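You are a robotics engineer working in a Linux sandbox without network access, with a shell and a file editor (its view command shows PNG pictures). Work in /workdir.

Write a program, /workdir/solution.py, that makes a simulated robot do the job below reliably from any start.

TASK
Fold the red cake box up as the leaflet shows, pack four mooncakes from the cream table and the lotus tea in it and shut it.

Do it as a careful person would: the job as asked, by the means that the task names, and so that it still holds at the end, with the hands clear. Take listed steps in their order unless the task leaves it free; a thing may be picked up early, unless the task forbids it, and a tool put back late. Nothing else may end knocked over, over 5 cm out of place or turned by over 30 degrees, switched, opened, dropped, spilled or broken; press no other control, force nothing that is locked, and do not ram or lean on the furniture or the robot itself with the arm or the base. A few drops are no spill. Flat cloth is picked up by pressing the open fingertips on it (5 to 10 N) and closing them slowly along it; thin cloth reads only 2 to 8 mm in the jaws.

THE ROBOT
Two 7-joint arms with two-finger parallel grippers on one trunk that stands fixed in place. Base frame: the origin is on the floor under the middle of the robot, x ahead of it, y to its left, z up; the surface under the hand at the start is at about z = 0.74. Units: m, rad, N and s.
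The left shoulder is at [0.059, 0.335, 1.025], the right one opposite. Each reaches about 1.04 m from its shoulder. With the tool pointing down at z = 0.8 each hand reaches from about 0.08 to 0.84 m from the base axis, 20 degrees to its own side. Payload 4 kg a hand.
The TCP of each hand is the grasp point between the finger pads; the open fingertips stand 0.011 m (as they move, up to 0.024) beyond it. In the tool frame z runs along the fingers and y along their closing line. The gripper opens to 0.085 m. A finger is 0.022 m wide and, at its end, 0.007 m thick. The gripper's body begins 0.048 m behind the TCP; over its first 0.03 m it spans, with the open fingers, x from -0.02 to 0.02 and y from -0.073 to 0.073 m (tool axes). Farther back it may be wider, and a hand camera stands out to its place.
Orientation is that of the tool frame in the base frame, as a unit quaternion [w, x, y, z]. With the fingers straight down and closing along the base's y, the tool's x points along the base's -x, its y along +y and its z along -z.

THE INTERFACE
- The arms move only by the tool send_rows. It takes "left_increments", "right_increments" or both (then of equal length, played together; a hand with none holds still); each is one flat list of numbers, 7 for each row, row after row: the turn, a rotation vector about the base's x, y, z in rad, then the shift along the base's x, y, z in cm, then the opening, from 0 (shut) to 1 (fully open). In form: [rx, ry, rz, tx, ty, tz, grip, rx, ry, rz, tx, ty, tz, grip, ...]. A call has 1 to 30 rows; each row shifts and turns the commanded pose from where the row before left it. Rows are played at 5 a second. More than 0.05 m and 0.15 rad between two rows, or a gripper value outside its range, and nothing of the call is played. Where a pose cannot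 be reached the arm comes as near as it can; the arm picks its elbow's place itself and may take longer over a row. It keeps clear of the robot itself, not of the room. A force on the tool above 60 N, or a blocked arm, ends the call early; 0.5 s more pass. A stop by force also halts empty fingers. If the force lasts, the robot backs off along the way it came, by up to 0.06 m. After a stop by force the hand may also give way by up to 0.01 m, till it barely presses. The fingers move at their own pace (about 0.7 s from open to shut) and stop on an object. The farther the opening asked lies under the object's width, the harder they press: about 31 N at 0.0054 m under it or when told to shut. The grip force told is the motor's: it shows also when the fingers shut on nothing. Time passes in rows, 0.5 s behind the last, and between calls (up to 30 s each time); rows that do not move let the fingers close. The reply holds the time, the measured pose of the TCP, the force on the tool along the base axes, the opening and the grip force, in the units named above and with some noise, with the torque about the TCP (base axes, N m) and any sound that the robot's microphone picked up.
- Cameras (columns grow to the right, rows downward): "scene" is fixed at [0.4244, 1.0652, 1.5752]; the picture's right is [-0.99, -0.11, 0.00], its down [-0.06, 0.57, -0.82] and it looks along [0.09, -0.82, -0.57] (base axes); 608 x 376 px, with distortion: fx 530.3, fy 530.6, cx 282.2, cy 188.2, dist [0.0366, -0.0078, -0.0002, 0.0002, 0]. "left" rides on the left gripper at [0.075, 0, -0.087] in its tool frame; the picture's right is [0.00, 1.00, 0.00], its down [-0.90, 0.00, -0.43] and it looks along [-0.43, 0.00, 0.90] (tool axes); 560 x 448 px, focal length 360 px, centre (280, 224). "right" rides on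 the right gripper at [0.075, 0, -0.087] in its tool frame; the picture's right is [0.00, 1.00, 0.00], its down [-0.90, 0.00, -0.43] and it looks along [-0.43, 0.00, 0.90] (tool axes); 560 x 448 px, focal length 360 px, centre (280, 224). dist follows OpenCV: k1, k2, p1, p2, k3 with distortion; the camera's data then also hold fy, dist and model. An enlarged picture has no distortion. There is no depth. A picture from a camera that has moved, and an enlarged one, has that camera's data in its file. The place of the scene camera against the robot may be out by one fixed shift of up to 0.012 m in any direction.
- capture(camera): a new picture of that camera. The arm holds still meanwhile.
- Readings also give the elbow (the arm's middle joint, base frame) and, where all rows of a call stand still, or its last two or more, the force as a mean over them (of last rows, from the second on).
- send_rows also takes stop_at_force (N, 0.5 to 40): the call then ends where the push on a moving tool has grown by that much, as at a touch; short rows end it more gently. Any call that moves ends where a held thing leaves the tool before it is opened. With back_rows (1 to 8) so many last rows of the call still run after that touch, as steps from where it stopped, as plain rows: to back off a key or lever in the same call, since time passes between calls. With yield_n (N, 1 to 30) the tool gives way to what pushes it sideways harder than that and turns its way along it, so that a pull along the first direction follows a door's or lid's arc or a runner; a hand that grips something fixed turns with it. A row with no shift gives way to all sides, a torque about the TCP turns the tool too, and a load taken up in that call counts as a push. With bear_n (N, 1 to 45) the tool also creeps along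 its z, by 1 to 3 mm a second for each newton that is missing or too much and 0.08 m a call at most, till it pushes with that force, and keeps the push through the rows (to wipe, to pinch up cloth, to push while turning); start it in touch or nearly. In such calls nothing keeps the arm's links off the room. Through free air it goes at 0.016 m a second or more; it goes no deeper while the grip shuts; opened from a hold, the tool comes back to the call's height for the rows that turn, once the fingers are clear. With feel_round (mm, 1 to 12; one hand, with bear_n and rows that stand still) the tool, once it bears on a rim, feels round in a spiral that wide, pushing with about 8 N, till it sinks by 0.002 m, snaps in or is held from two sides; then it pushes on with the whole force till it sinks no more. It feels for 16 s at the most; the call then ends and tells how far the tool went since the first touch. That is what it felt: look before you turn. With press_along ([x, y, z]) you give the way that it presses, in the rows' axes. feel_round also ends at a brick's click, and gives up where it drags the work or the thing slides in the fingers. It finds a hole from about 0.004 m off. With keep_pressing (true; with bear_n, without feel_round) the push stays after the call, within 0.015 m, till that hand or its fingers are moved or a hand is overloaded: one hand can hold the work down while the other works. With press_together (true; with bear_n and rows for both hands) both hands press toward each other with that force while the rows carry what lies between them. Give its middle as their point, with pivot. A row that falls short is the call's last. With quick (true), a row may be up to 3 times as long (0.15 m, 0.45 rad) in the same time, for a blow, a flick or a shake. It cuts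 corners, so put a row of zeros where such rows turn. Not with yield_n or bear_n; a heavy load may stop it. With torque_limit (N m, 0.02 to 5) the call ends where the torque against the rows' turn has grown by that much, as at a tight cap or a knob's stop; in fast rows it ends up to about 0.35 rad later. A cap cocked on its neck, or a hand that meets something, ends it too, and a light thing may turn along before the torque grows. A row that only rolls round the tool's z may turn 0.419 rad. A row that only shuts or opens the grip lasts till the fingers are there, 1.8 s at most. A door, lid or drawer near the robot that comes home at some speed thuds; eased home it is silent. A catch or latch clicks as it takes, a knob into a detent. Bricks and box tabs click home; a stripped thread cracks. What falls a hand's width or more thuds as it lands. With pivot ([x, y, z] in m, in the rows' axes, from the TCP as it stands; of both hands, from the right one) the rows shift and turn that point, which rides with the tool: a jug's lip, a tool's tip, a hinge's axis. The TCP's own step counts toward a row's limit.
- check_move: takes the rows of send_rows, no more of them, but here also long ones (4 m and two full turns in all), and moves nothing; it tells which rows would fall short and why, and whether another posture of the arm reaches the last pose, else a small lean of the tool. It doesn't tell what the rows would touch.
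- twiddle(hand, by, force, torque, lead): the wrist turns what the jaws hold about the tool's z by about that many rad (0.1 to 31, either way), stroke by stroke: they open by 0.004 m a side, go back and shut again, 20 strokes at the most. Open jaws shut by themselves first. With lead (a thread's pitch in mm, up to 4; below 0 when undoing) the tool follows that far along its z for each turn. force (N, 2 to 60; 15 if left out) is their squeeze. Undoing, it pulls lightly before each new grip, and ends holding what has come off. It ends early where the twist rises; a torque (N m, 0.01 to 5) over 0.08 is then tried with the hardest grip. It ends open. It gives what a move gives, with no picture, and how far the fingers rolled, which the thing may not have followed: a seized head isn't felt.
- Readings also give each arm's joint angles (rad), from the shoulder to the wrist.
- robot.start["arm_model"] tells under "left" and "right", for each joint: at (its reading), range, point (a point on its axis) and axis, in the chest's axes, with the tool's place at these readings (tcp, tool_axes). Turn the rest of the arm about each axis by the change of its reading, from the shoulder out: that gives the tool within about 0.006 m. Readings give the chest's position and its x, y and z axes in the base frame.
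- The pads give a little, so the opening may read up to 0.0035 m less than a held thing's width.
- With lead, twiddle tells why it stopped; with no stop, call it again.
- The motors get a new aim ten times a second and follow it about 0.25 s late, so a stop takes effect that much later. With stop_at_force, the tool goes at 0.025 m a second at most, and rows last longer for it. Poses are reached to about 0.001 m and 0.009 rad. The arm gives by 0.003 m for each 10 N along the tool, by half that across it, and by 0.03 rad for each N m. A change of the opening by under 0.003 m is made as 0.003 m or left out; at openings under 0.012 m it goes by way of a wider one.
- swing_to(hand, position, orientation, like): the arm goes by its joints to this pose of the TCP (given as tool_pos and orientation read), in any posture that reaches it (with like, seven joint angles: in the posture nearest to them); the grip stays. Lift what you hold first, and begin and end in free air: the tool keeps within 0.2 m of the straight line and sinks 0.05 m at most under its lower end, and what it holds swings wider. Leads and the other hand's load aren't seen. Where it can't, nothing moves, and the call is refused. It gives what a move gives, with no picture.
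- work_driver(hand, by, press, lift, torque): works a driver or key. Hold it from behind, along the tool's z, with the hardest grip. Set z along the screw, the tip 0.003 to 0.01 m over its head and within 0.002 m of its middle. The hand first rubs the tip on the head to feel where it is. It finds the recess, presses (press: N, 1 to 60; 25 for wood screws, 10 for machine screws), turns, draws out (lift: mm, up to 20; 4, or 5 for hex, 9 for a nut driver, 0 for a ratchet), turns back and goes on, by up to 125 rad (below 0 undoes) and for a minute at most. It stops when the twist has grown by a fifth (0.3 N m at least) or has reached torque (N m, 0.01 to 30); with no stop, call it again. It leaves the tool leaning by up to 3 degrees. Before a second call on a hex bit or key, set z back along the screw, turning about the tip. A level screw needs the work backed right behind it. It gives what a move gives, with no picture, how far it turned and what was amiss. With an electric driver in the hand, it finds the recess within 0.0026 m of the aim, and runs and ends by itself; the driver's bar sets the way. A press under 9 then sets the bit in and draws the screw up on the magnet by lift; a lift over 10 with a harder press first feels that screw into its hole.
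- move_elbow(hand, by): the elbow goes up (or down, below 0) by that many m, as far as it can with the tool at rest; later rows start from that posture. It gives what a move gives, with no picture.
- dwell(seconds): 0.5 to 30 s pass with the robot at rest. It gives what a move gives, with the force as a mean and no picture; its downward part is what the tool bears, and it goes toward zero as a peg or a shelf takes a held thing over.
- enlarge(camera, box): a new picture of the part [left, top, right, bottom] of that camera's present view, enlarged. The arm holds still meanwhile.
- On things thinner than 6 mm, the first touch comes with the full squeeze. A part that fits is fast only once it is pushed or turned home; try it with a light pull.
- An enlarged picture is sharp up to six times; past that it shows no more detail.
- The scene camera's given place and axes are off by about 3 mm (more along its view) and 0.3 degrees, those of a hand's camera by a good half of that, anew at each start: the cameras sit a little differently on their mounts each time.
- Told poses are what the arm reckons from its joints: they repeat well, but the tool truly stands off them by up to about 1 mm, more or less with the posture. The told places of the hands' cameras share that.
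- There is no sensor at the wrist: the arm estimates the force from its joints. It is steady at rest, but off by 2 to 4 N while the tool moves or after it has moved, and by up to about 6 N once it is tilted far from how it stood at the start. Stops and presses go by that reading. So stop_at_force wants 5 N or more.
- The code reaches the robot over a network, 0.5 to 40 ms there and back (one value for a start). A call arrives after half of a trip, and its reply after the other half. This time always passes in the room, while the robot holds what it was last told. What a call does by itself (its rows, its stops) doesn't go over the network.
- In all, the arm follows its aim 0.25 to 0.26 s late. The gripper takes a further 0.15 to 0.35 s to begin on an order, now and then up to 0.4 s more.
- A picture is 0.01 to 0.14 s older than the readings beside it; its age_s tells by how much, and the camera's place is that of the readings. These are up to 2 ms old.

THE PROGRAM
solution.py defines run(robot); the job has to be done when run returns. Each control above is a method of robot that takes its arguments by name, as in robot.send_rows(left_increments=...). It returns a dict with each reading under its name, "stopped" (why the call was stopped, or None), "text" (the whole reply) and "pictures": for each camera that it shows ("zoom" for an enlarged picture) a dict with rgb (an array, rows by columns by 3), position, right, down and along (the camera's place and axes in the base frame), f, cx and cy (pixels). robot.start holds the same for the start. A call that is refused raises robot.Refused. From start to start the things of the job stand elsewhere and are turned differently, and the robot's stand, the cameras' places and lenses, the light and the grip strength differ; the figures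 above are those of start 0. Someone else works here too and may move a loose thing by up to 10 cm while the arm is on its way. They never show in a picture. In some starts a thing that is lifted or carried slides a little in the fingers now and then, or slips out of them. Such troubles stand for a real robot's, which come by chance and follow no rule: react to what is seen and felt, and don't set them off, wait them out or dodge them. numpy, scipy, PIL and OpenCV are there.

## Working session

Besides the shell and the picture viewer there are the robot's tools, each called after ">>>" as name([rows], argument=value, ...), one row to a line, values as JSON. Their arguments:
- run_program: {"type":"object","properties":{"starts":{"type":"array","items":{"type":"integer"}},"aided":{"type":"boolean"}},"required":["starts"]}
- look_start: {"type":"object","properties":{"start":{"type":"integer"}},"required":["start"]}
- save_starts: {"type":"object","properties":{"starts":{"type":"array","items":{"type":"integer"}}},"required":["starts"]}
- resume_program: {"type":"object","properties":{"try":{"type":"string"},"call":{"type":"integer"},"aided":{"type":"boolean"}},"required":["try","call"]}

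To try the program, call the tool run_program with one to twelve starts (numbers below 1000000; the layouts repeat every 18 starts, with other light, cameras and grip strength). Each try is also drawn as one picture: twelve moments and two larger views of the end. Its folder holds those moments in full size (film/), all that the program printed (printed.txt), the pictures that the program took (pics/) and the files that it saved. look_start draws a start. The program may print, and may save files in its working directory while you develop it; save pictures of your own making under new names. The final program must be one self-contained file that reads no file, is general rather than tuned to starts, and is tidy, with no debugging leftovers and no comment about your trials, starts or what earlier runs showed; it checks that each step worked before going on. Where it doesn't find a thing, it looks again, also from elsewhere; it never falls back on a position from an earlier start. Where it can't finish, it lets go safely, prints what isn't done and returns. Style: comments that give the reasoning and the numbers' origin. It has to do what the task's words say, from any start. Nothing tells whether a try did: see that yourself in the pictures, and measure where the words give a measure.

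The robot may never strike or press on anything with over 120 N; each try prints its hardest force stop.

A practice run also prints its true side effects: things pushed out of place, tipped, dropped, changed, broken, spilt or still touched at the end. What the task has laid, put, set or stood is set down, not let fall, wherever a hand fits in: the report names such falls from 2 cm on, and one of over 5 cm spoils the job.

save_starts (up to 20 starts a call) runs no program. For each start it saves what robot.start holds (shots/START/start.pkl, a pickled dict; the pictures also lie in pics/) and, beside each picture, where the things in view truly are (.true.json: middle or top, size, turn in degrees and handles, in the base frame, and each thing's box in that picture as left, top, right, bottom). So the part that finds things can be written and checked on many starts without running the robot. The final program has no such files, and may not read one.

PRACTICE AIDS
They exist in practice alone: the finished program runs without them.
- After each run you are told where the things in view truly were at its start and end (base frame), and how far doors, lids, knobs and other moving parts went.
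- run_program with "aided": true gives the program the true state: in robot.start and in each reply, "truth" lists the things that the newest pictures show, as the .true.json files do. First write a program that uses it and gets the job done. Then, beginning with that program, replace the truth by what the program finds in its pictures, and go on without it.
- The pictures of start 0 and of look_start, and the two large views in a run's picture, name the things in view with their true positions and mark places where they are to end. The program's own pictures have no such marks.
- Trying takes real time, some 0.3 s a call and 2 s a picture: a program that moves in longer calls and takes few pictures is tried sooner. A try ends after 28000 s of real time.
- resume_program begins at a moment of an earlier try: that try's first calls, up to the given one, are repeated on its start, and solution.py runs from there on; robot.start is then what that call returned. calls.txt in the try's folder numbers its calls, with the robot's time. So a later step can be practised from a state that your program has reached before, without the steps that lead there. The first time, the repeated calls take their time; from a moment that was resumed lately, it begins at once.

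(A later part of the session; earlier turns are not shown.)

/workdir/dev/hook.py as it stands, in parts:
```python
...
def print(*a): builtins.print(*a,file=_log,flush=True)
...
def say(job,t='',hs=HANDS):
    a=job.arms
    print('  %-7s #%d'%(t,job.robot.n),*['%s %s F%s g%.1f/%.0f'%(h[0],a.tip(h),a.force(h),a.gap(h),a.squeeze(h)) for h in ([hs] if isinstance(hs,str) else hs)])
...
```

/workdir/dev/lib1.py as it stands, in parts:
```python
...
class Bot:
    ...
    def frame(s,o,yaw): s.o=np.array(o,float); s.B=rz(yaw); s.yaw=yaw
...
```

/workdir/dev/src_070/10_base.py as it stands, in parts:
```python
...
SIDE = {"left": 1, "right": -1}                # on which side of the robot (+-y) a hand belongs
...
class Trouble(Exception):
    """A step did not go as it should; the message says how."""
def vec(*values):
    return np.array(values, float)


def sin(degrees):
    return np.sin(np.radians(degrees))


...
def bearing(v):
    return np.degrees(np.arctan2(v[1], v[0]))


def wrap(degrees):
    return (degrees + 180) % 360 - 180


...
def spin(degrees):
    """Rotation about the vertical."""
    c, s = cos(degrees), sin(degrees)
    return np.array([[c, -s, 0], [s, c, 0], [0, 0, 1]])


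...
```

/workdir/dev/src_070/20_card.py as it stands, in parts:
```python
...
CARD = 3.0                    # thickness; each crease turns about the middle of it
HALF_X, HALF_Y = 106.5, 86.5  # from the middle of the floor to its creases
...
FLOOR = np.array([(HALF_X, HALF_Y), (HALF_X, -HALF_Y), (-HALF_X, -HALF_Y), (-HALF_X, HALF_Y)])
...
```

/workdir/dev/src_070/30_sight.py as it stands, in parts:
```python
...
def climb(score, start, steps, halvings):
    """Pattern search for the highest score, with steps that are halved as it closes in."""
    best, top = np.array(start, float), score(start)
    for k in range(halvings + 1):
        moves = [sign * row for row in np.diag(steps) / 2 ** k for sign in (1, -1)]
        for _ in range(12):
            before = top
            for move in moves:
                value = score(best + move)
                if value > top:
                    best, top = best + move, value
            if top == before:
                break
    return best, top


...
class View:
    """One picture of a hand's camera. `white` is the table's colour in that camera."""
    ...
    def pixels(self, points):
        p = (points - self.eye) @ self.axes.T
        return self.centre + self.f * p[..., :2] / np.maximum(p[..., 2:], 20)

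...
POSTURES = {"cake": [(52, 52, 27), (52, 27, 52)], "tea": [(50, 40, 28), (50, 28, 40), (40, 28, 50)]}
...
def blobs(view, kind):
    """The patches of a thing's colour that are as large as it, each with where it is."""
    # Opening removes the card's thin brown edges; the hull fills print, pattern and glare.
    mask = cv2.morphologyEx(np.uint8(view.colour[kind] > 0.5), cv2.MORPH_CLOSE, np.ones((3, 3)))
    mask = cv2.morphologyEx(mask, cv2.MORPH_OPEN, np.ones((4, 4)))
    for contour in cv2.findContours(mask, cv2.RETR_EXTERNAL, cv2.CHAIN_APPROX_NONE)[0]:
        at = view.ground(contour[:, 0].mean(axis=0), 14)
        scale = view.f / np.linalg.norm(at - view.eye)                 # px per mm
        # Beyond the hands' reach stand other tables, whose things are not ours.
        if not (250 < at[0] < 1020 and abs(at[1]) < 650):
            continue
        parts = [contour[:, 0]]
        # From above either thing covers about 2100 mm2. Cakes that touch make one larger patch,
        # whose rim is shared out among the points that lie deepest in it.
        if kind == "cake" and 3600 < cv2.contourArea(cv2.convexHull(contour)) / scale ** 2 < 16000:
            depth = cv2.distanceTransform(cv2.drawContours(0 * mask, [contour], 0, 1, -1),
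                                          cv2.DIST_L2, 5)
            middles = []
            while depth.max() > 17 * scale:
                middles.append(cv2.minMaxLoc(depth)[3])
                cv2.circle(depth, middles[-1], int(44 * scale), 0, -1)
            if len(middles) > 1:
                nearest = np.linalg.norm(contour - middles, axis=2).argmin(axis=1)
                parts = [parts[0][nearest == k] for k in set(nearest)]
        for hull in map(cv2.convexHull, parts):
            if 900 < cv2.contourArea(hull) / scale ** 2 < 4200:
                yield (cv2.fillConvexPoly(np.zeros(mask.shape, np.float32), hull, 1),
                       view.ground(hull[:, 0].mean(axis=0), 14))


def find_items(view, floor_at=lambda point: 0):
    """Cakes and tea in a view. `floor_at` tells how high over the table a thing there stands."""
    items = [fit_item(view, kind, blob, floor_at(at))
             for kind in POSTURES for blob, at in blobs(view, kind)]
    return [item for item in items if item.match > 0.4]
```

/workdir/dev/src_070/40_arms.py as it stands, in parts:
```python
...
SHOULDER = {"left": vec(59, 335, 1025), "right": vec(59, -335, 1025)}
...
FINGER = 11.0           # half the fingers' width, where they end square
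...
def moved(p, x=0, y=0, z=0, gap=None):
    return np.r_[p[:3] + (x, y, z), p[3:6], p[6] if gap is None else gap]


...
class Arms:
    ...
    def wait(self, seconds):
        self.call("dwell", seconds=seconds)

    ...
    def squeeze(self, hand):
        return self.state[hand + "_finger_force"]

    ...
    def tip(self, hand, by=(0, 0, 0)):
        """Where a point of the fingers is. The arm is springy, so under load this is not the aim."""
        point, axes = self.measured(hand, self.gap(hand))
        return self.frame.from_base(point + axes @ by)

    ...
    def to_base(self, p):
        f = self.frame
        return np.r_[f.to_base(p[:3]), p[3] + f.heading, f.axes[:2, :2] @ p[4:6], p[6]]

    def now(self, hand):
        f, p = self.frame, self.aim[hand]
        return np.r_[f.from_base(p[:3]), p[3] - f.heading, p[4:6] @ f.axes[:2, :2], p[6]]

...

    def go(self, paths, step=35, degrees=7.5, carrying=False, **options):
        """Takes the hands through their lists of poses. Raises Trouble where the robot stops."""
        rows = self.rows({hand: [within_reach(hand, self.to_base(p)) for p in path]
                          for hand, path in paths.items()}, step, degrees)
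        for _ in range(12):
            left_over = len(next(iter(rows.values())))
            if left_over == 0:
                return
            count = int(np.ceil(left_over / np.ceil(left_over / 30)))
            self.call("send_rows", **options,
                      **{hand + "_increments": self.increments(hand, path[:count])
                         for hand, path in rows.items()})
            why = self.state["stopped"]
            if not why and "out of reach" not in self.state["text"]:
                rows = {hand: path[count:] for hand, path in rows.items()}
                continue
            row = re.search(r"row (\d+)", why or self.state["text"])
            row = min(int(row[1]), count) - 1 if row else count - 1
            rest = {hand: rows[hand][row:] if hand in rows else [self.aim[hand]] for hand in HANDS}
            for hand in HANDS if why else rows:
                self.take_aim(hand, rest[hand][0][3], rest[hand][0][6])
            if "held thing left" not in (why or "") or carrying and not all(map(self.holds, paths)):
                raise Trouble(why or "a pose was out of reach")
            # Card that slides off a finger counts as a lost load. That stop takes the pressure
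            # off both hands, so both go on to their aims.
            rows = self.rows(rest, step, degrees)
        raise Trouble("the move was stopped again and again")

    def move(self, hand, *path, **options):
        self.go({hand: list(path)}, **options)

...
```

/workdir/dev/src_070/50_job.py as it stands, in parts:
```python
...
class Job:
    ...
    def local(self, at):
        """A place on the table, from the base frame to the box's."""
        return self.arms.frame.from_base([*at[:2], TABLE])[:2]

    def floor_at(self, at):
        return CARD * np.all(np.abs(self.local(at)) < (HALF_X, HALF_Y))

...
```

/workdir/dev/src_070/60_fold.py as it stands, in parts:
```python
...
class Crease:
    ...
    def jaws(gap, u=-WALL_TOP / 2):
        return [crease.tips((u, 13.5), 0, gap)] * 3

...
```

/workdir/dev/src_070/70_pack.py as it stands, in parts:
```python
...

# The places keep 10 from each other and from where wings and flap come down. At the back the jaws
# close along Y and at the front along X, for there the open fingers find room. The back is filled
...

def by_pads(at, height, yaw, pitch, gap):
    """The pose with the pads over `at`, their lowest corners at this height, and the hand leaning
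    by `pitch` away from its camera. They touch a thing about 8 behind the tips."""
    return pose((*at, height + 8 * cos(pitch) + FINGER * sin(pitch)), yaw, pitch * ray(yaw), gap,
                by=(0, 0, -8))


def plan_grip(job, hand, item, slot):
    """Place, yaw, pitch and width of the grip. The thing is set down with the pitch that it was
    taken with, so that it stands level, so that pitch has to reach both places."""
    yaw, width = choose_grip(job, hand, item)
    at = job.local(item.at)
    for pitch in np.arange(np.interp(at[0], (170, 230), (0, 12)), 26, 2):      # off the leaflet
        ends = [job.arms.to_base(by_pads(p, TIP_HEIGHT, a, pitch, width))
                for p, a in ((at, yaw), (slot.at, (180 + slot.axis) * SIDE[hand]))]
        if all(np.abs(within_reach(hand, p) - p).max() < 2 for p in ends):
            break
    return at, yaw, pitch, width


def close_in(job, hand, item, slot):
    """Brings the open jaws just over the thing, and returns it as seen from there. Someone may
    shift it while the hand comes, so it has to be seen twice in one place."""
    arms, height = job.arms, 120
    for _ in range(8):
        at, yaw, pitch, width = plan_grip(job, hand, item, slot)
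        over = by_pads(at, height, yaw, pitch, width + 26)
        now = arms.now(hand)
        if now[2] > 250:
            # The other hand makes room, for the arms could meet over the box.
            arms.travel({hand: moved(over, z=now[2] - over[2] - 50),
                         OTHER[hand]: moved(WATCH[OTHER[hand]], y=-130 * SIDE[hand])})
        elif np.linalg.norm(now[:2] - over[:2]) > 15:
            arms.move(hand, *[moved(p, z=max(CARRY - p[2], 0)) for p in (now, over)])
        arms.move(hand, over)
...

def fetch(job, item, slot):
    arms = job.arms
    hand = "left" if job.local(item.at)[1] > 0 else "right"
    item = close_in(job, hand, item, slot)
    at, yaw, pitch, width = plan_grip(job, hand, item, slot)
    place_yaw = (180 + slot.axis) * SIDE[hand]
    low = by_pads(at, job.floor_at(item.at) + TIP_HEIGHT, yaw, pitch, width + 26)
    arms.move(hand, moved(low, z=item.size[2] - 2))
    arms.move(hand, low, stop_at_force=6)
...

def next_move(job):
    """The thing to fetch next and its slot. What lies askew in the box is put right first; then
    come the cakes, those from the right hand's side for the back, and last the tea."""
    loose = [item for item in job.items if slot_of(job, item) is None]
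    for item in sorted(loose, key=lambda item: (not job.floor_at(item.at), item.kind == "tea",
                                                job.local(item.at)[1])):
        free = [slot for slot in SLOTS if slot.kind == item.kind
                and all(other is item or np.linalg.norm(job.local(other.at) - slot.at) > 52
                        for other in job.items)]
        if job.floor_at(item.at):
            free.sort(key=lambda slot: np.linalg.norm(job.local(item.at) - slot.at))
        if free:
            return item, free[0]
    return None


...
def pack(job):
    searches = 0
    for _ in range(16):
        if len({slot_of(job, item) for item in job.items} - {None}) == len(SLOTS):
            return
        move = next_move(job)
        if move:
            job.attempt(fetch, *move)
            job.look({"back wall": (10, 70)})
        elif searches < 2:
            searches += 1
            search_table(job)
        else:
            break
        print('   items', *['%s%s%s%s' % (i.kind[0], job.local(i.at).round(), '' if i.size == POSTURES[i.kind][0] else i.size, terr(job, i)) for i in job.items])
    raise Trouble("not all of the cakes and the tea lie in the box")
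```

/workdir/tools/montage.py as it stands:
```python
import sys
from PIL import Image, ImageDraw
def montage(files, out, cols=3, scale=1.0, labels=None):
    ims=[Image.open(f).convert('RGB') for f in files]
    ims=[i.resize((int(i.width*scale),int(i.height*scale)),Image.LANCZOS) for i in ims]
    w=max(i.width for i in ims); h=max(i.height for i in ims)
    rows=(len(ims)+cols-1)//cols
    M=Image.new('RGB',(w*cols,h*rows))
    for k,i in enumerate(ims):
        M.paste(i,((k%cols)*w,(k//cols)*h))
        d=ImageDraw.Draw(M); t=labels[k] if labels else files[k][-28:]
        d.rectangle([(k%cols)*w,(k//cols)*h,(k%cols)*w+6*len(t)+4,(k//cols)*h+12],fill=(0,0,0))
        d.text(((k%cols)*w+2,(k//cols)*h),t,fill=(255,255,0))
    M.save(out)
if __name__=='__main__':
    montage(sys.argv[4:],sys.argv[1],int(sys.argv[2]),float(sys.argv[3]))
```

View /workdir/view/m.png

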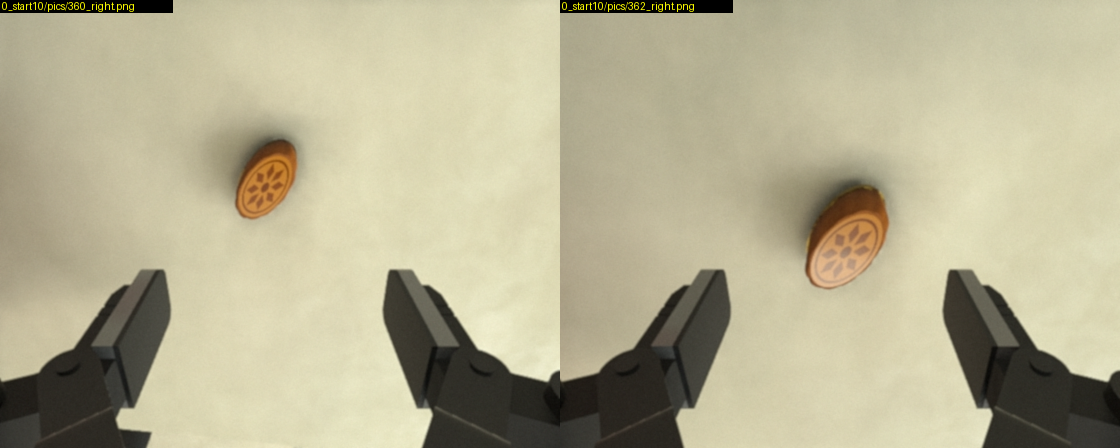

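```bash
cd /workdir && grep -n "item\|grip\|Trouble" runs/070_start14/log.txt | tail -14 | cut -c1-260; echo; grep -A22 "== bears" runs/070_start15/log.txt | cut -c1-200; echo; grep -A60 "== bears" runs/070_start5/log.txt | cut -c1-200 | sed -n 14,60p
```

```text
111:   grip 47.8 50.2 18.0
115:   items c[-55. -32.]err[ 1.  -2.5] c[ 2. -7.]err[ 1.  -0.8] c[-53.  40.]err[ 0.8 -0. ] t[ 66. -44.]err[  3.7 -10.8] 0
116:   item 120 tea [ 60.9 -33.3] 90 (50, 40, 28) 1.00 yaw -180 pitch 0 err[-1.6 -0.6] 0
117:   item 210 tea [ 62.1 -34.1] 90 (50, 40, 28) 0.99 yaw -180 pitch 0 err[-0.4 -1.4] -1
118:   item 210 tea [ 62.7 -33.9] 90 (50, 40, 28) 0.99 yaw -180 pitch 0 err[-0.8 -0.2] -1
119:   item 210 tea [ 62.6 -33.7] 90 (50, 40, 28) 0.99 yaw -180 pitch 0 err[-0.9 -0. ] -1
120:Trouble in fetch: the tea is not where it was seen
122:   items c[ 1. -6.]err[-0.3 -0.9] c[-55. -31.]err[ 0.6 -1.8] c[-54.  40.]err[ 0.4 -0.9] t[ 65. -39.]err[ 3.  -6.2] 1
124:   items c[ 70. 378.]err[1.6 1.6] c[-55. -30.]err[ 0.9 -0.6] c[ 1. -6.]err[ 0.  -0.7] c[-53.  40.]err[ 1.3 -1.2] t[ 65. -40.]err[ 3.1 -6.6] 0
125:   item 120 cake [ 67.2 374.6] 15 (52, 52, 27) 0.90 yaw 191 pitch 0 err[-1.  -1.4]
126:   item 35 cake [ 67.1 375.5] 32 (52, 52, 27) 1.01 yaw 191 pitch 0 err[-1.1 -0.5]
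127:   grip 45.8 46.4 0.2
128:   grip 44.8 45.6 2.8
133:   items c[ 3. -6.]err[-0.3 -0.6] c[-53. -30.]err[ 1.7 -1. ] c[56. 40.]err[ 0.8 -0.9] c[-51.  41.]err[ 1.4 -0.3] t[ 67. -39.]err[ 3.4 -6. ] 1

== bears #149 t=290 real 711
   off [('right', array([ 2.4, -1.4,  0.8]))]
   bite [26.2  0. ] [39.6 -0.5] [16.8  8.9] [  29.7 -225.1    6.7] [-1.4 -1.3 33.7]
  first   #160 r [-139.  -242.5   17.1] F[ 1.3 -1.5  1.5] g0.0/31
   bite [26.2  0. ] [39.4 -0.4] [16.4  5. ] [  29.3 -225.1    6.8] [ 1.3 -2.2 33.2]
   over 160 aim 164 is 162.4 [-26.2   9.9] [-1.4 -1.1  5.4] [511.7  66.1   0.4]
look #171 t=333 p22 [508.4  66.6   0.9] err[ 0.4 -1.4 -0.1] (wt 83) (iw 96) nw=94/94
   !! #178 t=345.3 ["stopped in row 1 (right hand): the force on the tool changed by as much as was asked; the commanded pose now lies on the row's line, as far along as the tool got"]
Trouble in fold_panel: stopped in row 1 (right hand): the force on the tool changed by as much as was asked; the commanded pose now lies on the row's line, as far along as the tool got
look #182 t=352 p24 [508.7  65.6   0.9] err[-0.3 -1.4 -0.1] (wt 83) (iw 96) fw=-5/?
   !! #189 t=363.9 ["stopped in row 1 (right hand): the force on the tool changed by as much as was asked; the commanded pose now lies on the row's line, as far along as the tool got"]
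Trouble in fold_panel: stopped in row 1 (right hand): the force on the tool changed by as much as was asked; the commanded pose now lies on the row's line, as far along as the tool got
look #193 t=371 p26 [509.9  64.3   0.9] err[-0.1 -1.7 -0.1] (wt 82) (iw 96) fw=-6/?
   !! #199 t=382.5 ["stopped in row 1 (right hand): the force on the tool changed by as much as was asked; the commanded pose now lies on the row's line, as far along as the tool got"]
Trouble in fold_panel: stopped in row 1 (right hand): the force on the tool changed by as much as was asked; the commanded pose now lies on the row's line, as far along as the tool got
look #203 t=389 p28 [510.4  63.3   0.9] err[-0.6 -1.7 -0.1] (wt 82) (iw 96) fw=-5/?
   !! #209 t=399.9 ["stopped in row 1 (right hand): the force on the tool changed by as much as was asked; the commanded pose now lies on the row's line, as far along as the tool got"]
Trouble in fold_panel: stopped in row 1 (right hand): the force on the tool changed by as much as was asked; the commanded pose now lies on the row's line, as far along as the tool got
look #213 t=406 p30 [511.4  62.1   0.9] err[-0.6 -0.9 -0.1] (wt 82) (iw 96) fw=-4/?
GIVE UP wings and flap the far wing does not stay up
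          #213 l [ -1.4  96.1 293.9] F[ 1.3 -0.8 -1.2] g0.0/30 r [  -2.3 -254.3  294.3] F[ 0.2 -1.1  1.1] g0.0/30
   peek #214 [0.6 0.9] (0, 0) fw=89 wt=82 iw=96 l=0 f=0 fs=89 fw=0 ns=89 nw=94
left elbow [ 201.8  213.2 1403. ] q [  41.   25.   34.   75.  -14.   84. -100.] right elbow [ 205. -124. 1362.] q [ 57.  36.  75.  77. -34.  92. -76.]

   bite [28.2 -2.6] [39.4  0.6] [15.3  3.9] [   1.8 -194.5    6.8] [-2.4  2.3 32. ]
   over 116 aim 120 is 118.8 [-12.7  26.2] [1.4 0.2 1.4] [602.   59.7   0.6]
look #221 t=424 p26 [603.   60.    0.5] err[-0.  -1.   0.5] (wt 83) (iw 96) f=8/0 (nfe 90)
   bite [27.2 -2.6] [39.9  0.5] [14.6  3.6] [   1.3 -195.4    6.9] [-1.   1.1 32.4]
  first   #231 r [   0.1 -332.7   17.4] F[ 0.9  1.3 -0.6] g0.0/29
   bite [24.4 -1.6] [39.2  0.5] [16.   3.8] [   1.3 -194.6    7. ] [-1.2  1.3 32.5]
   over 116 aim 120 is 118.0 [-12.   25.8] [-0.3 -0.8  1.2] [603.2  60.1   0.5]
look #243 t=463 p28 [602.9  61.4   0.5] err[-0.1 -0.6  0.5] (wt 83) (iw 96) f=-6/0 (nfe 90)
   off [('right', array([2.2, 0.2, 1.8]))]
   bite [26.5 -1.7] [40.   0.7] [14.7  3.8] [   1.4 -196.7    6.9] [-1.5  2.1 31.3]
  first   #254 r [  -1.2 -331.6   16.5] F[0.2 0.4 0.8] g0.0/29
   bite [24.5 -1.4] [39.4  0.7] [15.1  3.7] [   1.4 -196.     6.9] [-1.4  2.3 31.3]
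   over 116 aim 120 is 117.7 [-11.5  25.1] [ 0.1 -0.2  0.8] [603.   61.2   0.5]
look #266 t=504 p30 [604.5  61.7   0.2] err[ 0.5 -1.3  0.2] (wt 83) (iw 96) f=10/0 (nfe 90)
   bite [26.2 -1.4] [39.8  0.7] [15.6  4.7] [   0.6 -195.8    7. ] [-2.2  1.6 30.1]
  first   #276 r [  -0.  -343.8   15.7] F[  0.9 -13.7   0.8] g0.0/26
   bite [22.5 -0.3] [38.9  0.4] [15.2  2.9] [   0.6 -194.9    6.7] [-2.7  2.8 30.8]
   over 116 aim 120 is 110.9 [-8.2 25.7] [-0.3 -4.4  4.5] [604.6  62.3   0.2]
   over 116 aim 126 is 118.4 [-11.6  24.6] [-1.8 -4.3  4.4] [604.6  62.3   0.2]
look #289 t=542 p32 [604.8  64.3   0.2] err[-0.2  0.3  0.2] (wt 83) (iw 96) f=68/68 (nfe 90)
== flaps #289 t=542 real 1302
  grip    #295 l [60.8 10.   5.6] F[-1.9 -0.9 22.9] g0.0/26 r [-102.3 -184.8   17.3] F[-3.  -0.2  0.6] g2.8/30
  top     #296 l [61.  10.4  5.6] F[-0.6 -0.8 22.4] g0.0/26 r [-101.7  -75.3  101.4] F[-4.8 -6.   4.6] g3.2/30
look #302 t=574 p34 [605.3  64.8  -0. ] err[ 0.3 -0.2 -0. ] (wt 83) (iw 96) bw=39/? (nfe 90)
== back #302 t=574 real 1375
   item 120 cake [ -93.6 -422. ] 39 (52, 52, 27) 0.94 yaw -183 pitch 0 err[2.7 0.8]
   item 35 cake [ -94.3 -422.2] 1 (52, 52, 27) 0.94 yaw -183 pitch 0 err[2.  0.6]
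   grip 45.8 47.6 4.8
  carried #312 r [-57.9 -30.2  74.8] F[ 0.6 -0.2  1. ] g47.6/4
  down    #313 r [-58.4 -29.8  12.9] F[ 1.8 -0.3  0.7] g47.6/4
look #317 t=597 p38 [606.1  64.1  -0.1] err[ 1.1 -0.9 -0.1] (wt 83) (iw 96) bw=39/? (nfe 90)
   items c[-33. 316.]err[0.3 1. ] c[ 96. 252.]err[1.8 2.5] c[  50. -415.]err[ 110.7 -386.4] c[-60. -28.]err[0.7 0.9] t[ 143. -327.]err[ 1.4 -0.6] 0
   item 120 cake [  52.8 -414.7] 22 (52, 52, 27) 0.95 yaw -181 pitch 0 err[2.3 0.3]
   item 35 cake [  52.6 -414.1] 4 (52, 52, 27) 1.05 yaw -181 pitch 0 err[2.1 0.9]
   grip 45.8 47.2 3.7
  carried #327 r [-1.3 -4.6 74.1] F[ 1.8 -0.7  0.9] g47.2/5
  down    #328 r [-0.6 -4.7 12.7] F[0.  0.  1.6] g47.2/5
look #332 t=619 p42 [606.6  64.6  -0.2] err[ 1.6 -0.4 -0.2] (wt 83) (iw 96) bw=39/? (nfe 90)
   items c[-34. 315.]err[0.3 1. ] c[ 96. 251.]err[1.8 2.5] c[-60. -28.]err[1.2 1.3] c[-2. -3.]err[0.7 1.1] t[ 143. -327.]err[ 1.5 -0.1] 0
   item 120 cake [ 93.  251.1] 2 (52, 52, 27) 0.90 yaw 178 pitch 0 err[-0.6  2.4]
   item 35 cake [ 92.  250.7] 4 (52, 52, 27) 0.96 yaw 178 pitch 0 err[-1.6  2. ]
   grip 45.8 44.4 28.0
   !! #341 t=631.1 ['stopped in row 1 (left hand): the held thing left the tool; the commanded pose is now the measured one']
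  broke   #341 l [ 91.8 249.5  28. ] F[ 2.   1.2 -2.7] g48.8/0
Trouble in fetch: stopped in row 1 (left hand): the held thing left the tool; the commanded pose is now the measured one
look #345 t=635 p46 [605.6  64.6   0.2] err[ 0.6 -0.4  0.2] (wt 83) (iw 96) bw=39/? (nfe 90)
   items c[-32. 315.]err[0.1 0.3] c[-59. -29.]err[1.2 0.8] c[-1. -4.]err[1.  0.6] t[ 142. -328.]err[ 1.4 -0.4] 0
```

```bash
cd /workdir && sed -n 104,140p runs/070_start14/log.txt | cut -c1-230; ls runs/070_start14/pics | tail -30 | tr '\n' ' '
```

```text
   grip 45.8 47.5 3.3
  carried #304 l [-54.4  38.2  74.4] F[-0.3 -1.5  0. ] g47.5/3
  down    #305 l [-54.5  38.8  13.6] F[-0.1 -1.4  0.4] g47.5/4
look #309 t=571 p46 [511.8  66.2   0.3] err[ 1.8 -0.8  0.3] (wt 81) (iw 98) bw=38/?
   items t[ 301. -312.]err[1.7 0.7] 1 c[-55. -30.]err[ 0.6 -1.1] c[ 1. -6.]err[0.7 0.3] c[-53.  40.]err[ 1.6 -0.2]
   item 120 tea [ 298.7 -312.5] 86 (50, 40, 28) 1.00 yaw -184 pitch 12 err[-0.7  0.4] 1
   item 36 tea [ 298.1 -312.4] 86 (50, 40, 28) 1.00 yaw -184 pitch 12 err[-1.2  0.6] 1
   grip 47.8 50.2 18.0
  carried #318 r [ 61.4 -33.   77.4] F[-3.3  1.2  0.8] g50.2/18
  down    #319 r [ 60.8 -32.5  15.2] F[-2.8 -0.3  2.9] g50.2/18
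look #323 t=592 p50 [511.3  66.4   0.2] err[ 1.3 -0.6  0.2] (wt 81) (iw 98) bw=38/?
   items c[-55. -32.]err[ 1.  -2.5] c[ 2. -7.]err[ 1.  -0.8] c[-53.  40.]err[ 0.8 -0. ] t[ 66. -44.]err[  3.7 -10.8] 0
   item 120 tea [ 60.9 -33.3] 90 (50, 40, 28) 1.00 yaw -180 pitch 0 err[-1.6 -0.6] 0
   item 210 tea [ 62.1 -34.1] 90 (50, 40, 28) 0.99 yaw -180 pitch 0 err[-0.4 -1.4] -1
   item 210 tea [ 62.7 -33.9] 90 (50, 40, 28) 0.99 yaw -180 pitch 0 err[-0.8 -0.2] -1
   item 210 tea [ 62.6 -33.7] 90 (50, 40, 28) 0.99 yaw -180 pitch 0 err[-0.9 -0. ] -1
Trouble in fetch: the tea is not where it was seen
look #344 t=610 p60 [512.3  65.4   0.2] err[ 0.3 -0.6 -0.8] (wt 81) (iw 98) bw=38/?
   items c[ 1. -6.]err[-0.3 -0.9] c[-55. -31.]err[ 0.6 -1.8] c[-54.  40.]err[ 0.4 -0.9] t[ 65. -39.]err[ 3.  -6.2] 1
look #359 t=628 p70 [513.1  65.4   0.5] err[ 1.1 -0.6 -0.5] (wt 81) (iw 98)
   items c[ 70. 378.]err[1.6 1.6] c[-55. -30.]err[ 0.9 -0.6] c[ 1. -6.]err[ 0.  -0.7] c[-53.  40.]err[ 1.3 -1.2] t[ 65. -40.]err[ 3.1 -6.6] 0
   item 120 cake [ 67.2 374.6] 15 (52, 52, 27) 0.90 yaw 191 pitch 0 err[-1.  -1.4]
   item 35 cake [ 67.1 375.5] 32 (52, 52, 27) 1.01 yaw 191 pitch 0 err[-1.1 -0.5]
   grip 45.8 46.4 0.2
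   grip 44.8 45.6 2.8
  carried #369 l [52.6 38.9 75.2] F[-1.6 -0.8 -1.3] g45.6/2
  down    #370 l [53.  39.2 14.1] F[-1.5  0.3  0. ] g45.6/2
   off [('left', array([-1.5,  1.8,  1.5]))]
look #375 t=650 p74 [511.1  65.4   0.8] err[-0.9 -0.6 -0.2] (wt 81) (iw 98) bw=38/?
   items c[ 3. -6.]err[-0.3 -0.6] c[-53. -30.]err[ 1.7 -1. ] c[56. 40.]err[ 0.8 -0.9] c[-51.  41.]err[ 1.4 -0.3] t[ 67. -39.]err[ 3.4 -6. ] 1
== packed #375 t=650 real 1366
  under   #378 l [ 0.6 88.7 41.3] F[-2.8  2.3 -2.7] g0.0/21 r [  -0.2 -130.3  101.1] F[-3.1 -2.   1.7] g69.9/0
  over    #379 l [ 1.3 90.7 41.3] F[-2.9  5.1 -2.8] g0.0/21 r [  0.1 -53.5  56.2] F[-2.9 -4.   4.3] g71.8/1
   lid 162 163 -1.4282236330506546
  left off #380 l [  0.5 110.8  79.6] F[-2.5  0.6  0. ] g0.0/20 r [  0.1 -53.7  55.9] F[-2.2 -2.6  4.3] g71.4/0
  flap    #381 l [ 0.8 65.8 79.4] F[-2.7  5.7 -1.5] g0.0/21 r [ -0.1 -54.7  56.9] F[-3.  -4.5  5.7] g73.0/2
   lid 170 172 0.04262557388056276
403_left.json 403_left.png 404_right.json 404_right.png 408_left.json 408_left.png 410_left.json 410_left.png 420_left.json 420_left.png 421_right.json 421_right.png 430_scene.json 430_scene.png 432_scene.json 432_scene.png 434_scene.json 434_scene.png 438_scene.json 438_scene.png 441_scene.json 441_scene.png 446_left.json 446_left.png 447_right.json 447_right.png 449_left.json 449_left.png 450_right.json 450_right.png 
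```

```bash
cd /workdir && ls runs/070_start14/pics/*.png | sed -n 50,66p | xargs -n1 basename | tr '\n' ' '; F=$(ls runs/070_start14/pics/*.png | sed -n '52p;54p;55p;56p'); python3 tools/montage.py view/m.png 2 0.9 $F
```

```text
356_right.png 358_right.png 366_left.png 367_right.png 370_right.png 372_right.png 374_right.png 377_right.png 379_right.png 381_right.png 383_right.png 385_right.png 388_left.png 389_right.png 391_left.png 392_right.png 394_left.png 
```

View /workdir/view/m.png

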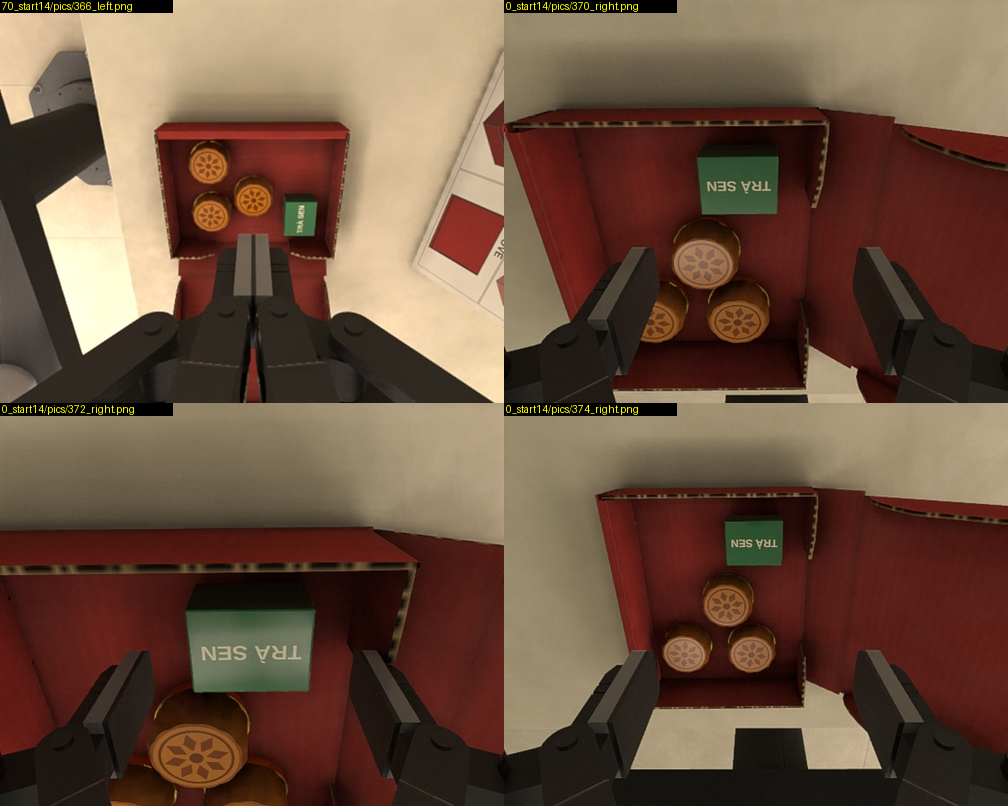

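```bash
cd /workdir && cat tools/ana.py | head -40; cat > /tmp/t1.py <<'E'
import sys,json,glob
import numpy as np, cv2
from PIL import Image
src=''.join(open(f).read() for f in sorted(glob.glob('/workdir/src/*.py')))
exec(src)
def load(p):
    d=json.load(open(p[:-4]+'.json')); d['rgb']=np.array(Image.open(p).convert('RGB')); return d
st=[eval(l.split(' ',1)[1]) for l in open('/workdir/runs/070_start14/states.txt')][-1]
v=View(load('/workdir/runs/070_start14/pics/372_right.png'),np.array(st['white']['right']),False)
print(find_items(v,lambda p:3))
cv2.imwrite('/workdir/view/m.png',np.hstack([v.colour['tea']*255,v.tinge['tea']*255]))
E
python3 /tmp/t1.py
```

```text
import sys,glob,json,time,pickle,os
sys.path.insert(0,'/workdir/tools'); from util import load
exec(''.join(open(f).read() for f in sorted(glob.glob('/workdir/src/[1-5]*.py'))))
np.set_printoptions(precision=1,suppress=True,linewidth=200)
def looks(run):
    d=sorted(glob.glob(f'/workdir/runs/{run}*'))[0]; fs=sorted(glob.glob(d+'/pics/*.png'),key=lambda f:int(os.path.basename(f).split('_')[0]))
    fs=[f for f in fs if not os.path.basename(f).startswith('000')]
    n=len(open(d+'/truth.txt').readlines()) if os.path.exists(d+'/truth.txt') else eval(open(d+'/looks.txt').readlines()[-1])['pics']; fs=fs[-n:]
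    for l in open(d+'/looks.txt'):
        L=eval(l); pair=fs[L['pics']-2:L['pics']]
        if len(pair)==2 and pair[0].endswith('left.png') and pair[1].endswith('right.png'):
            L['files']=pair; L['tp']=vec(L['box'][0][0]*1000,L['box'][0][1]*1000,wrap(L['box'][1]-180))
            L['tang']={**L['angles'],**{k:v for k,v in L['true'].items() if v is not None}}
            yield L
def views(L,off=True): return [View(load(f),np.array(L['white'][h],float)) for f,h in zip(L['files'],HANDS)]
def overlay(v,f,frame,angles,scale=2):
    im=cv2.resize(load(f)['rgb'][...,::-1],None,fx=scale,fy=scale,interpolation=cv2.INTER_CUBIC).copy()
    for n,(P,nn) in card_shape(angles).items():
        P=frame.to_base(P); nn=frame.axes@nn; P=P+nn*1.5*np.sign(nn@(v.eye-P[0]))
        cv2.polylines(im,[np.int32(np.round(((v.pixels(P)+.5)*scale-.5)*16))],True,(0,255,0),1,cv2.LINE_AA,4)
    return im
[Item(kind='cake', at=array([508.61524236,  60.05761061]), heading=np.float64(45.0), size=(52, 52, 27), match=np.float32(1.0542712), whole=np.False_), Item(kind='cake', at=array([460.63566701,  37.89204815]), heading=np.float64(55.0), size=(52, 52, 27), match=np.float32(1.0925486), whole=np.False_), Item(kind='cake', at=array([497.1225007 ,  90.61659968]), heading=np.float64(61.0), size=(52, 52, 27), match=np.float32(2.0188675), whole=np.False_)][ WARN:0@0.396] global loadsave.cpp:1063 imwrite_ Unsupported depth image for selected encoder is fallbacked to CV_8U.
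```

View /workdir/view/m.png

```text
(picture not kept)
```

```bash
cd /workdir && python3 - <<'E'
import re
def sub(path, old, new, count=1):
    s=open(path).read(); assert s.count(old)>=1,(path,old); open(path,'w').write(s.replace(old,new,count))

sub('src/30_sight.py','''    # Opening removes the card's thin brown edges; the hull fills print, pattern and glare.
    mask = cv2.morphologyEx(np.uint8(view.colour[kind] > 0.5), cv2.MORPH_CLOSE, np.ones((3, 3)))
''','''    mask = np.uint8(view.colour[kind] > 0.5)
    if kind == "tea":                              # a band of glare may cut its glossy top in two
        mask |= cv2.morphologyEx(mask, cv2.MORPH_CLOSE, np.ones((71, 71))) & (view.tinge[kind] > 0.5)
    # Opening removes the card's thin brown edges; the hull fills print, pattern and glare.
    mask = cv2.morphologyEx(mask, cv2.MORPH_CLOSE, np.ones((3, 3)))
''')

sub('src/40_arms.py','def go(self, paths, step=35, degrees=7.5, carrying=False, **options):','def go(self, paths, step=35, degrees=7.5, **options):')
sub('src/40_arms.py','''            if "held thing left" not in (why or "") or carrying and not all(map(self.holds, paths)):
                raise Trouble(why or "a pose was out of reach")
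            # Card that slides off a finger counts as a lost load. That stop takes the pressure
            # off both hands, so both go on to their aims.
''','''            if "held thing left" not in (why or ""):
                raise Trouble(why or "a pose was out of reach")
            # Card that slides off a finger, or a grip that eases, counts as a lost load too, so the
            # steps check their loads themselves. The stop takes the pressure off both hands.
''')

s=open('src/70_pack.py').read()
a=s.index('# The places keep 10'); b=s.index('def by_pads')
s=s[:a]+'''# The places keep 10 from each other and from where wings and flap come down; the tea's has more
# room. At the back the jaws close along Y and at the front along X, for there the open fingers fit.
# The back is filled first, and from the near side, so that no cake is carried over another.
Slot = namedtuple("Slot", "kind at axis room")
SLOTS = [Slot("cake", vec(-58, -30), 0, 12), Slot("cake", vec(0, -5), 0, 12),
         Slot("cake", vec(-54, 38), 90, 12), Slot("cake", vec(54, 38), 90, 12),
         Slot("tea", vec(59, -32), 0, 18)]
CAKE_WIDTH = 48.0             # as the jaws read it, above the gold cup that is 52 across and 5 high
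TIP_HEIGHT = 10.0             # of the fingertips over a thing's foot, which is clear of that cup
# How far the jaws are asked under a thing's width. A cake dents from 7 N; this gives about 2, four
# times its weight, and leaves room for the 3 by which the jaws may overshoot. The tea is rigid.
SQUASH = {"cake": 1.2, "tea": 2.2}
CARRY = 64                    # a carried thing's foot, 13 over the walls
LANE = 170                    # X at which a hand passes between the lid and the leaflet


def slot_of(job, item):
    """The index of the slot in which the thing lies well, or None."""
    for k, slot in enumerate(SLOTS):
        if (item.kind == slot.kind and item.size == POSTURES[item.kind][0]
                and np.linalg.norm(job.local(item.at) - slot.at) < slot.room):
            return k
    return None


def choose_grip(job, hand, item, shunned):
    """The yaw at which the open fingers best fit beside the thing, and its width between them.
    It keeps 45 degrees from the yaws in `shunned` where there is room for that."""
    arms, at = job.arms, job.local(item.at)
    others = [job.local(o.at) for o in job.items if np.linalg.norm(o.at - item.at) > 35]
    walls = np.linspace(*FLOOR[[0, 1]], 30), np.linspace(*FLOOR[[1, 2]], 30)
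    walls = np.vstack([*walls, -walls[0], -walls[1]])
    # With the camera away from the shoulder the hand can lean toward it without tilting the jaws.
    best = 180 * SIDE[hand] + bearing(item.at - SHOULDER[hand][:2]) - arms.frame.heading
    if item.kind == "tea":
        grips = [(best + wrap(item.heading - arms.frame.heading + 90 * k - best),
                  item.size[1 - k % 2]) for k in range(4)]
    else:
        grips = [(best + a, CAKE_WIDTH) for a in range(-90, 91, 15)]

    def merit(grip):
        yaw, width = grip
        fingers = np.array([at + (spin(yaw) @ (x, y * (width / 2 + 20), 0))[:2]
                            for x in (-FINGER, 0, FINGER) for y in (-1, 1)])
        room = min([np.linalg.norm(fingers[:, None] - walls, axis=2).min() - 8]
                   + [np.linalg.norm(fingers - other, axis=1).min() - 30 for other in others])
        return (min(room, 8) - 0.05 * abs(yaw - best) - 100 * (abs(yaw + arms.frame.heading) > 280)
                - 6 * any(abs(sin(yaw - other)) < sin(40) for other in shunned))
    return max(grips, key=merit)


'''+s[b:]
s=s.replace('def plan_grip(job, hand, item, slot):','def plan_grip(job, hand, item, slot, shunned):').replace('yaw, width = choose_grip(job, hand, item)','yaw, width = choose_grip(job, hand, item, shunned)')
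s=s.replace('def close_in(job, hand, item, slot):','def close_in(job, hand, item, slot, shunned):').replace('''        at, yaw, pitch, width = plan_grip(job, hand, item, slot)
        over =''','''        at, yaw, pitch, width = plan_grip(job, hand, item, slot, shunned)
        over =''')
a=s.index('def fetch('); b=s.index('def next_move')
s=s[:a]+'''def take(job, hand, item, slot):
    """Grips the thing. Returns its place, the yaw and pitch of the hand, and the jaws' opening."""
    arms, shunned = job.arms, []
    for tighter in (0, 0.4, 0.8):
        item = close_in(job, hand, item, slot, shunned)
        at, yaw, pitch, width = plan_grip(job, hand, item, slot, shunned)
        low = by_pads(at, job.floor_at(item.at) + TIP_HEIGHT, yaw, pitch, width + 26)
        above, gap = moved(low, z=item.size[2] - 2), width - SQUASH[item.kind] - tighter
        arms.move(hand, above)
        arms.move(hand, low, stop_at_force=6)
        # The jaws overshoot least when they close the last bit from rest.
        arms.move(hand, *[moved(low, gap=width + 8)] * 2)
        arms.move(hand, *[moved(low, gap=gap)] * 2)
        first = arms.gap(hand), arms.squeeze(hand)
        arms.wait(1)
        print('   grip %.1f: %.1f %.1f, %.1f %.1f' % (gap, *first, arms.gap(hand), arms.squeeze(hand)))
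        if arms.squeeze(hand) > 1:
            job.items = [o for o in job.items if o is not item]
            return item, yaw, pitch, gap
        # A fluted cake is narrower some ways round, and is spared a second squeeze on one spot.
        arms.move(hand, low, low, low, above)
        shunned.append(yaw)
    raise Trouble(f"the jaws missed the {item.kind}")


def in_jaws(job, hand, kind):
    """A light grip may hardly be felt. Then the camera tells if the thing is between the pads."""
    arms = job.arms
    if arms.squeeze(hand) > 0.8:
        return True
    view = job.view(hand)
    column, row = view.pixels(arms.frame.to_base(arms.tip(hand))).astype(int)
    print('   in jaws?', arms.squeeze(hand), view.tinge[kind][row - 20:row + 20, column - 20:column + 20].mean())
    return view.tinge[kind][row - 20:row + 20, column - 20:column + 20].mean() > 0.5


def fetch(job, item, slot):
    arms = job.arms
    hand = "left" if job.local(item.at)[1] > 0 else "right"
    item, yaw, pitch, gap = take(job, hand, item, slot)
    at, place_yaw = job.local(item.at), (180 + slot.axis) * SIDE[hand]

    def aloft(at, yaw, pitch):
        return by_pads(at, CARRY + TIP_HEIGHT, yaw, pitch, gap)

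    def set_down(at, floor, yaw):
        """A thing that has slid down in the fingers meets the floor early, so the hand feels for it."""
        down = by_pads(at, floor + TIP_HEIGHT, yaw, pitch, gap)
        try:
            arms.move(hand, moved(down, z=35), step=18)
            arms.move(hand, down, stop_at_force=8)
        finally:
            say(job, 'down', hand)
            free = moved(arms.now(hand), gap=gap + 9)
            arms.move(hand, free, free, free, free, moved(free, z=70), step=25)

    way = [aloft(at, yaw, pitch)]
    if at[1] < -HALF_Y - 30:                       # round the raised lid
        way += [aloft((LANE, min(at[1], -340) if at[0] < LANE - 20 else at[1]), place_yaw, 0),
                aloft((LANE, -90), place_yaw, 0), aloft((LANE - 30, slot.at[1]), place_yaw, pitch)]
    elif at[1] > HALF_Y + 40:
        way += [aloft((slot.at[0], HALF_Y + 40), place_yaw, pitch)]
    try:
        arms.move(hand, *way, aloft(slot.at, place_yaw, pitch), step=25)
    except Trouble:                                # the way is barred, so the thing goes back
        say(job, 'broke', hand)
        last = np.argmin([np.linalg.norm(p[:2] - arms.now(hand)[:2]) for p in way])
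        arms.move(hand, *way[last::-1], step=25)
        set_down(at, job.floor_at(item.at), yaw)
        job.items.append(item)
        raise
    say(job, 'carried', hand)
    if not in_jaws(job, hand, item.kind):
        raise Trouble(f"the {item.kind} slipped out on the way")
    set_down(slot.at, CARD, place_yaw)


'''+s[b:]
s=s.replace('for _ in range(16):','for _ in range(12):')
open('src/70_pack.py','w').write(s)
E
python3 /tmp/t1.py | tr ')' '\n' | grep -A6 tea | tr '\n' ' '
```

```text
, Item(kind='tea', at=array([572.53482113,  33.27185617] , heading=np.float64(90.0 , size=(50, 40, 28 , match=np.float32(0.9956122 , whole=np.False_ ] [ WARN:0@0.442] global loadsave.cpp:1063 imwrite_ Unsupported depth image for selected encoder is fallbacked to CV_8U.
```

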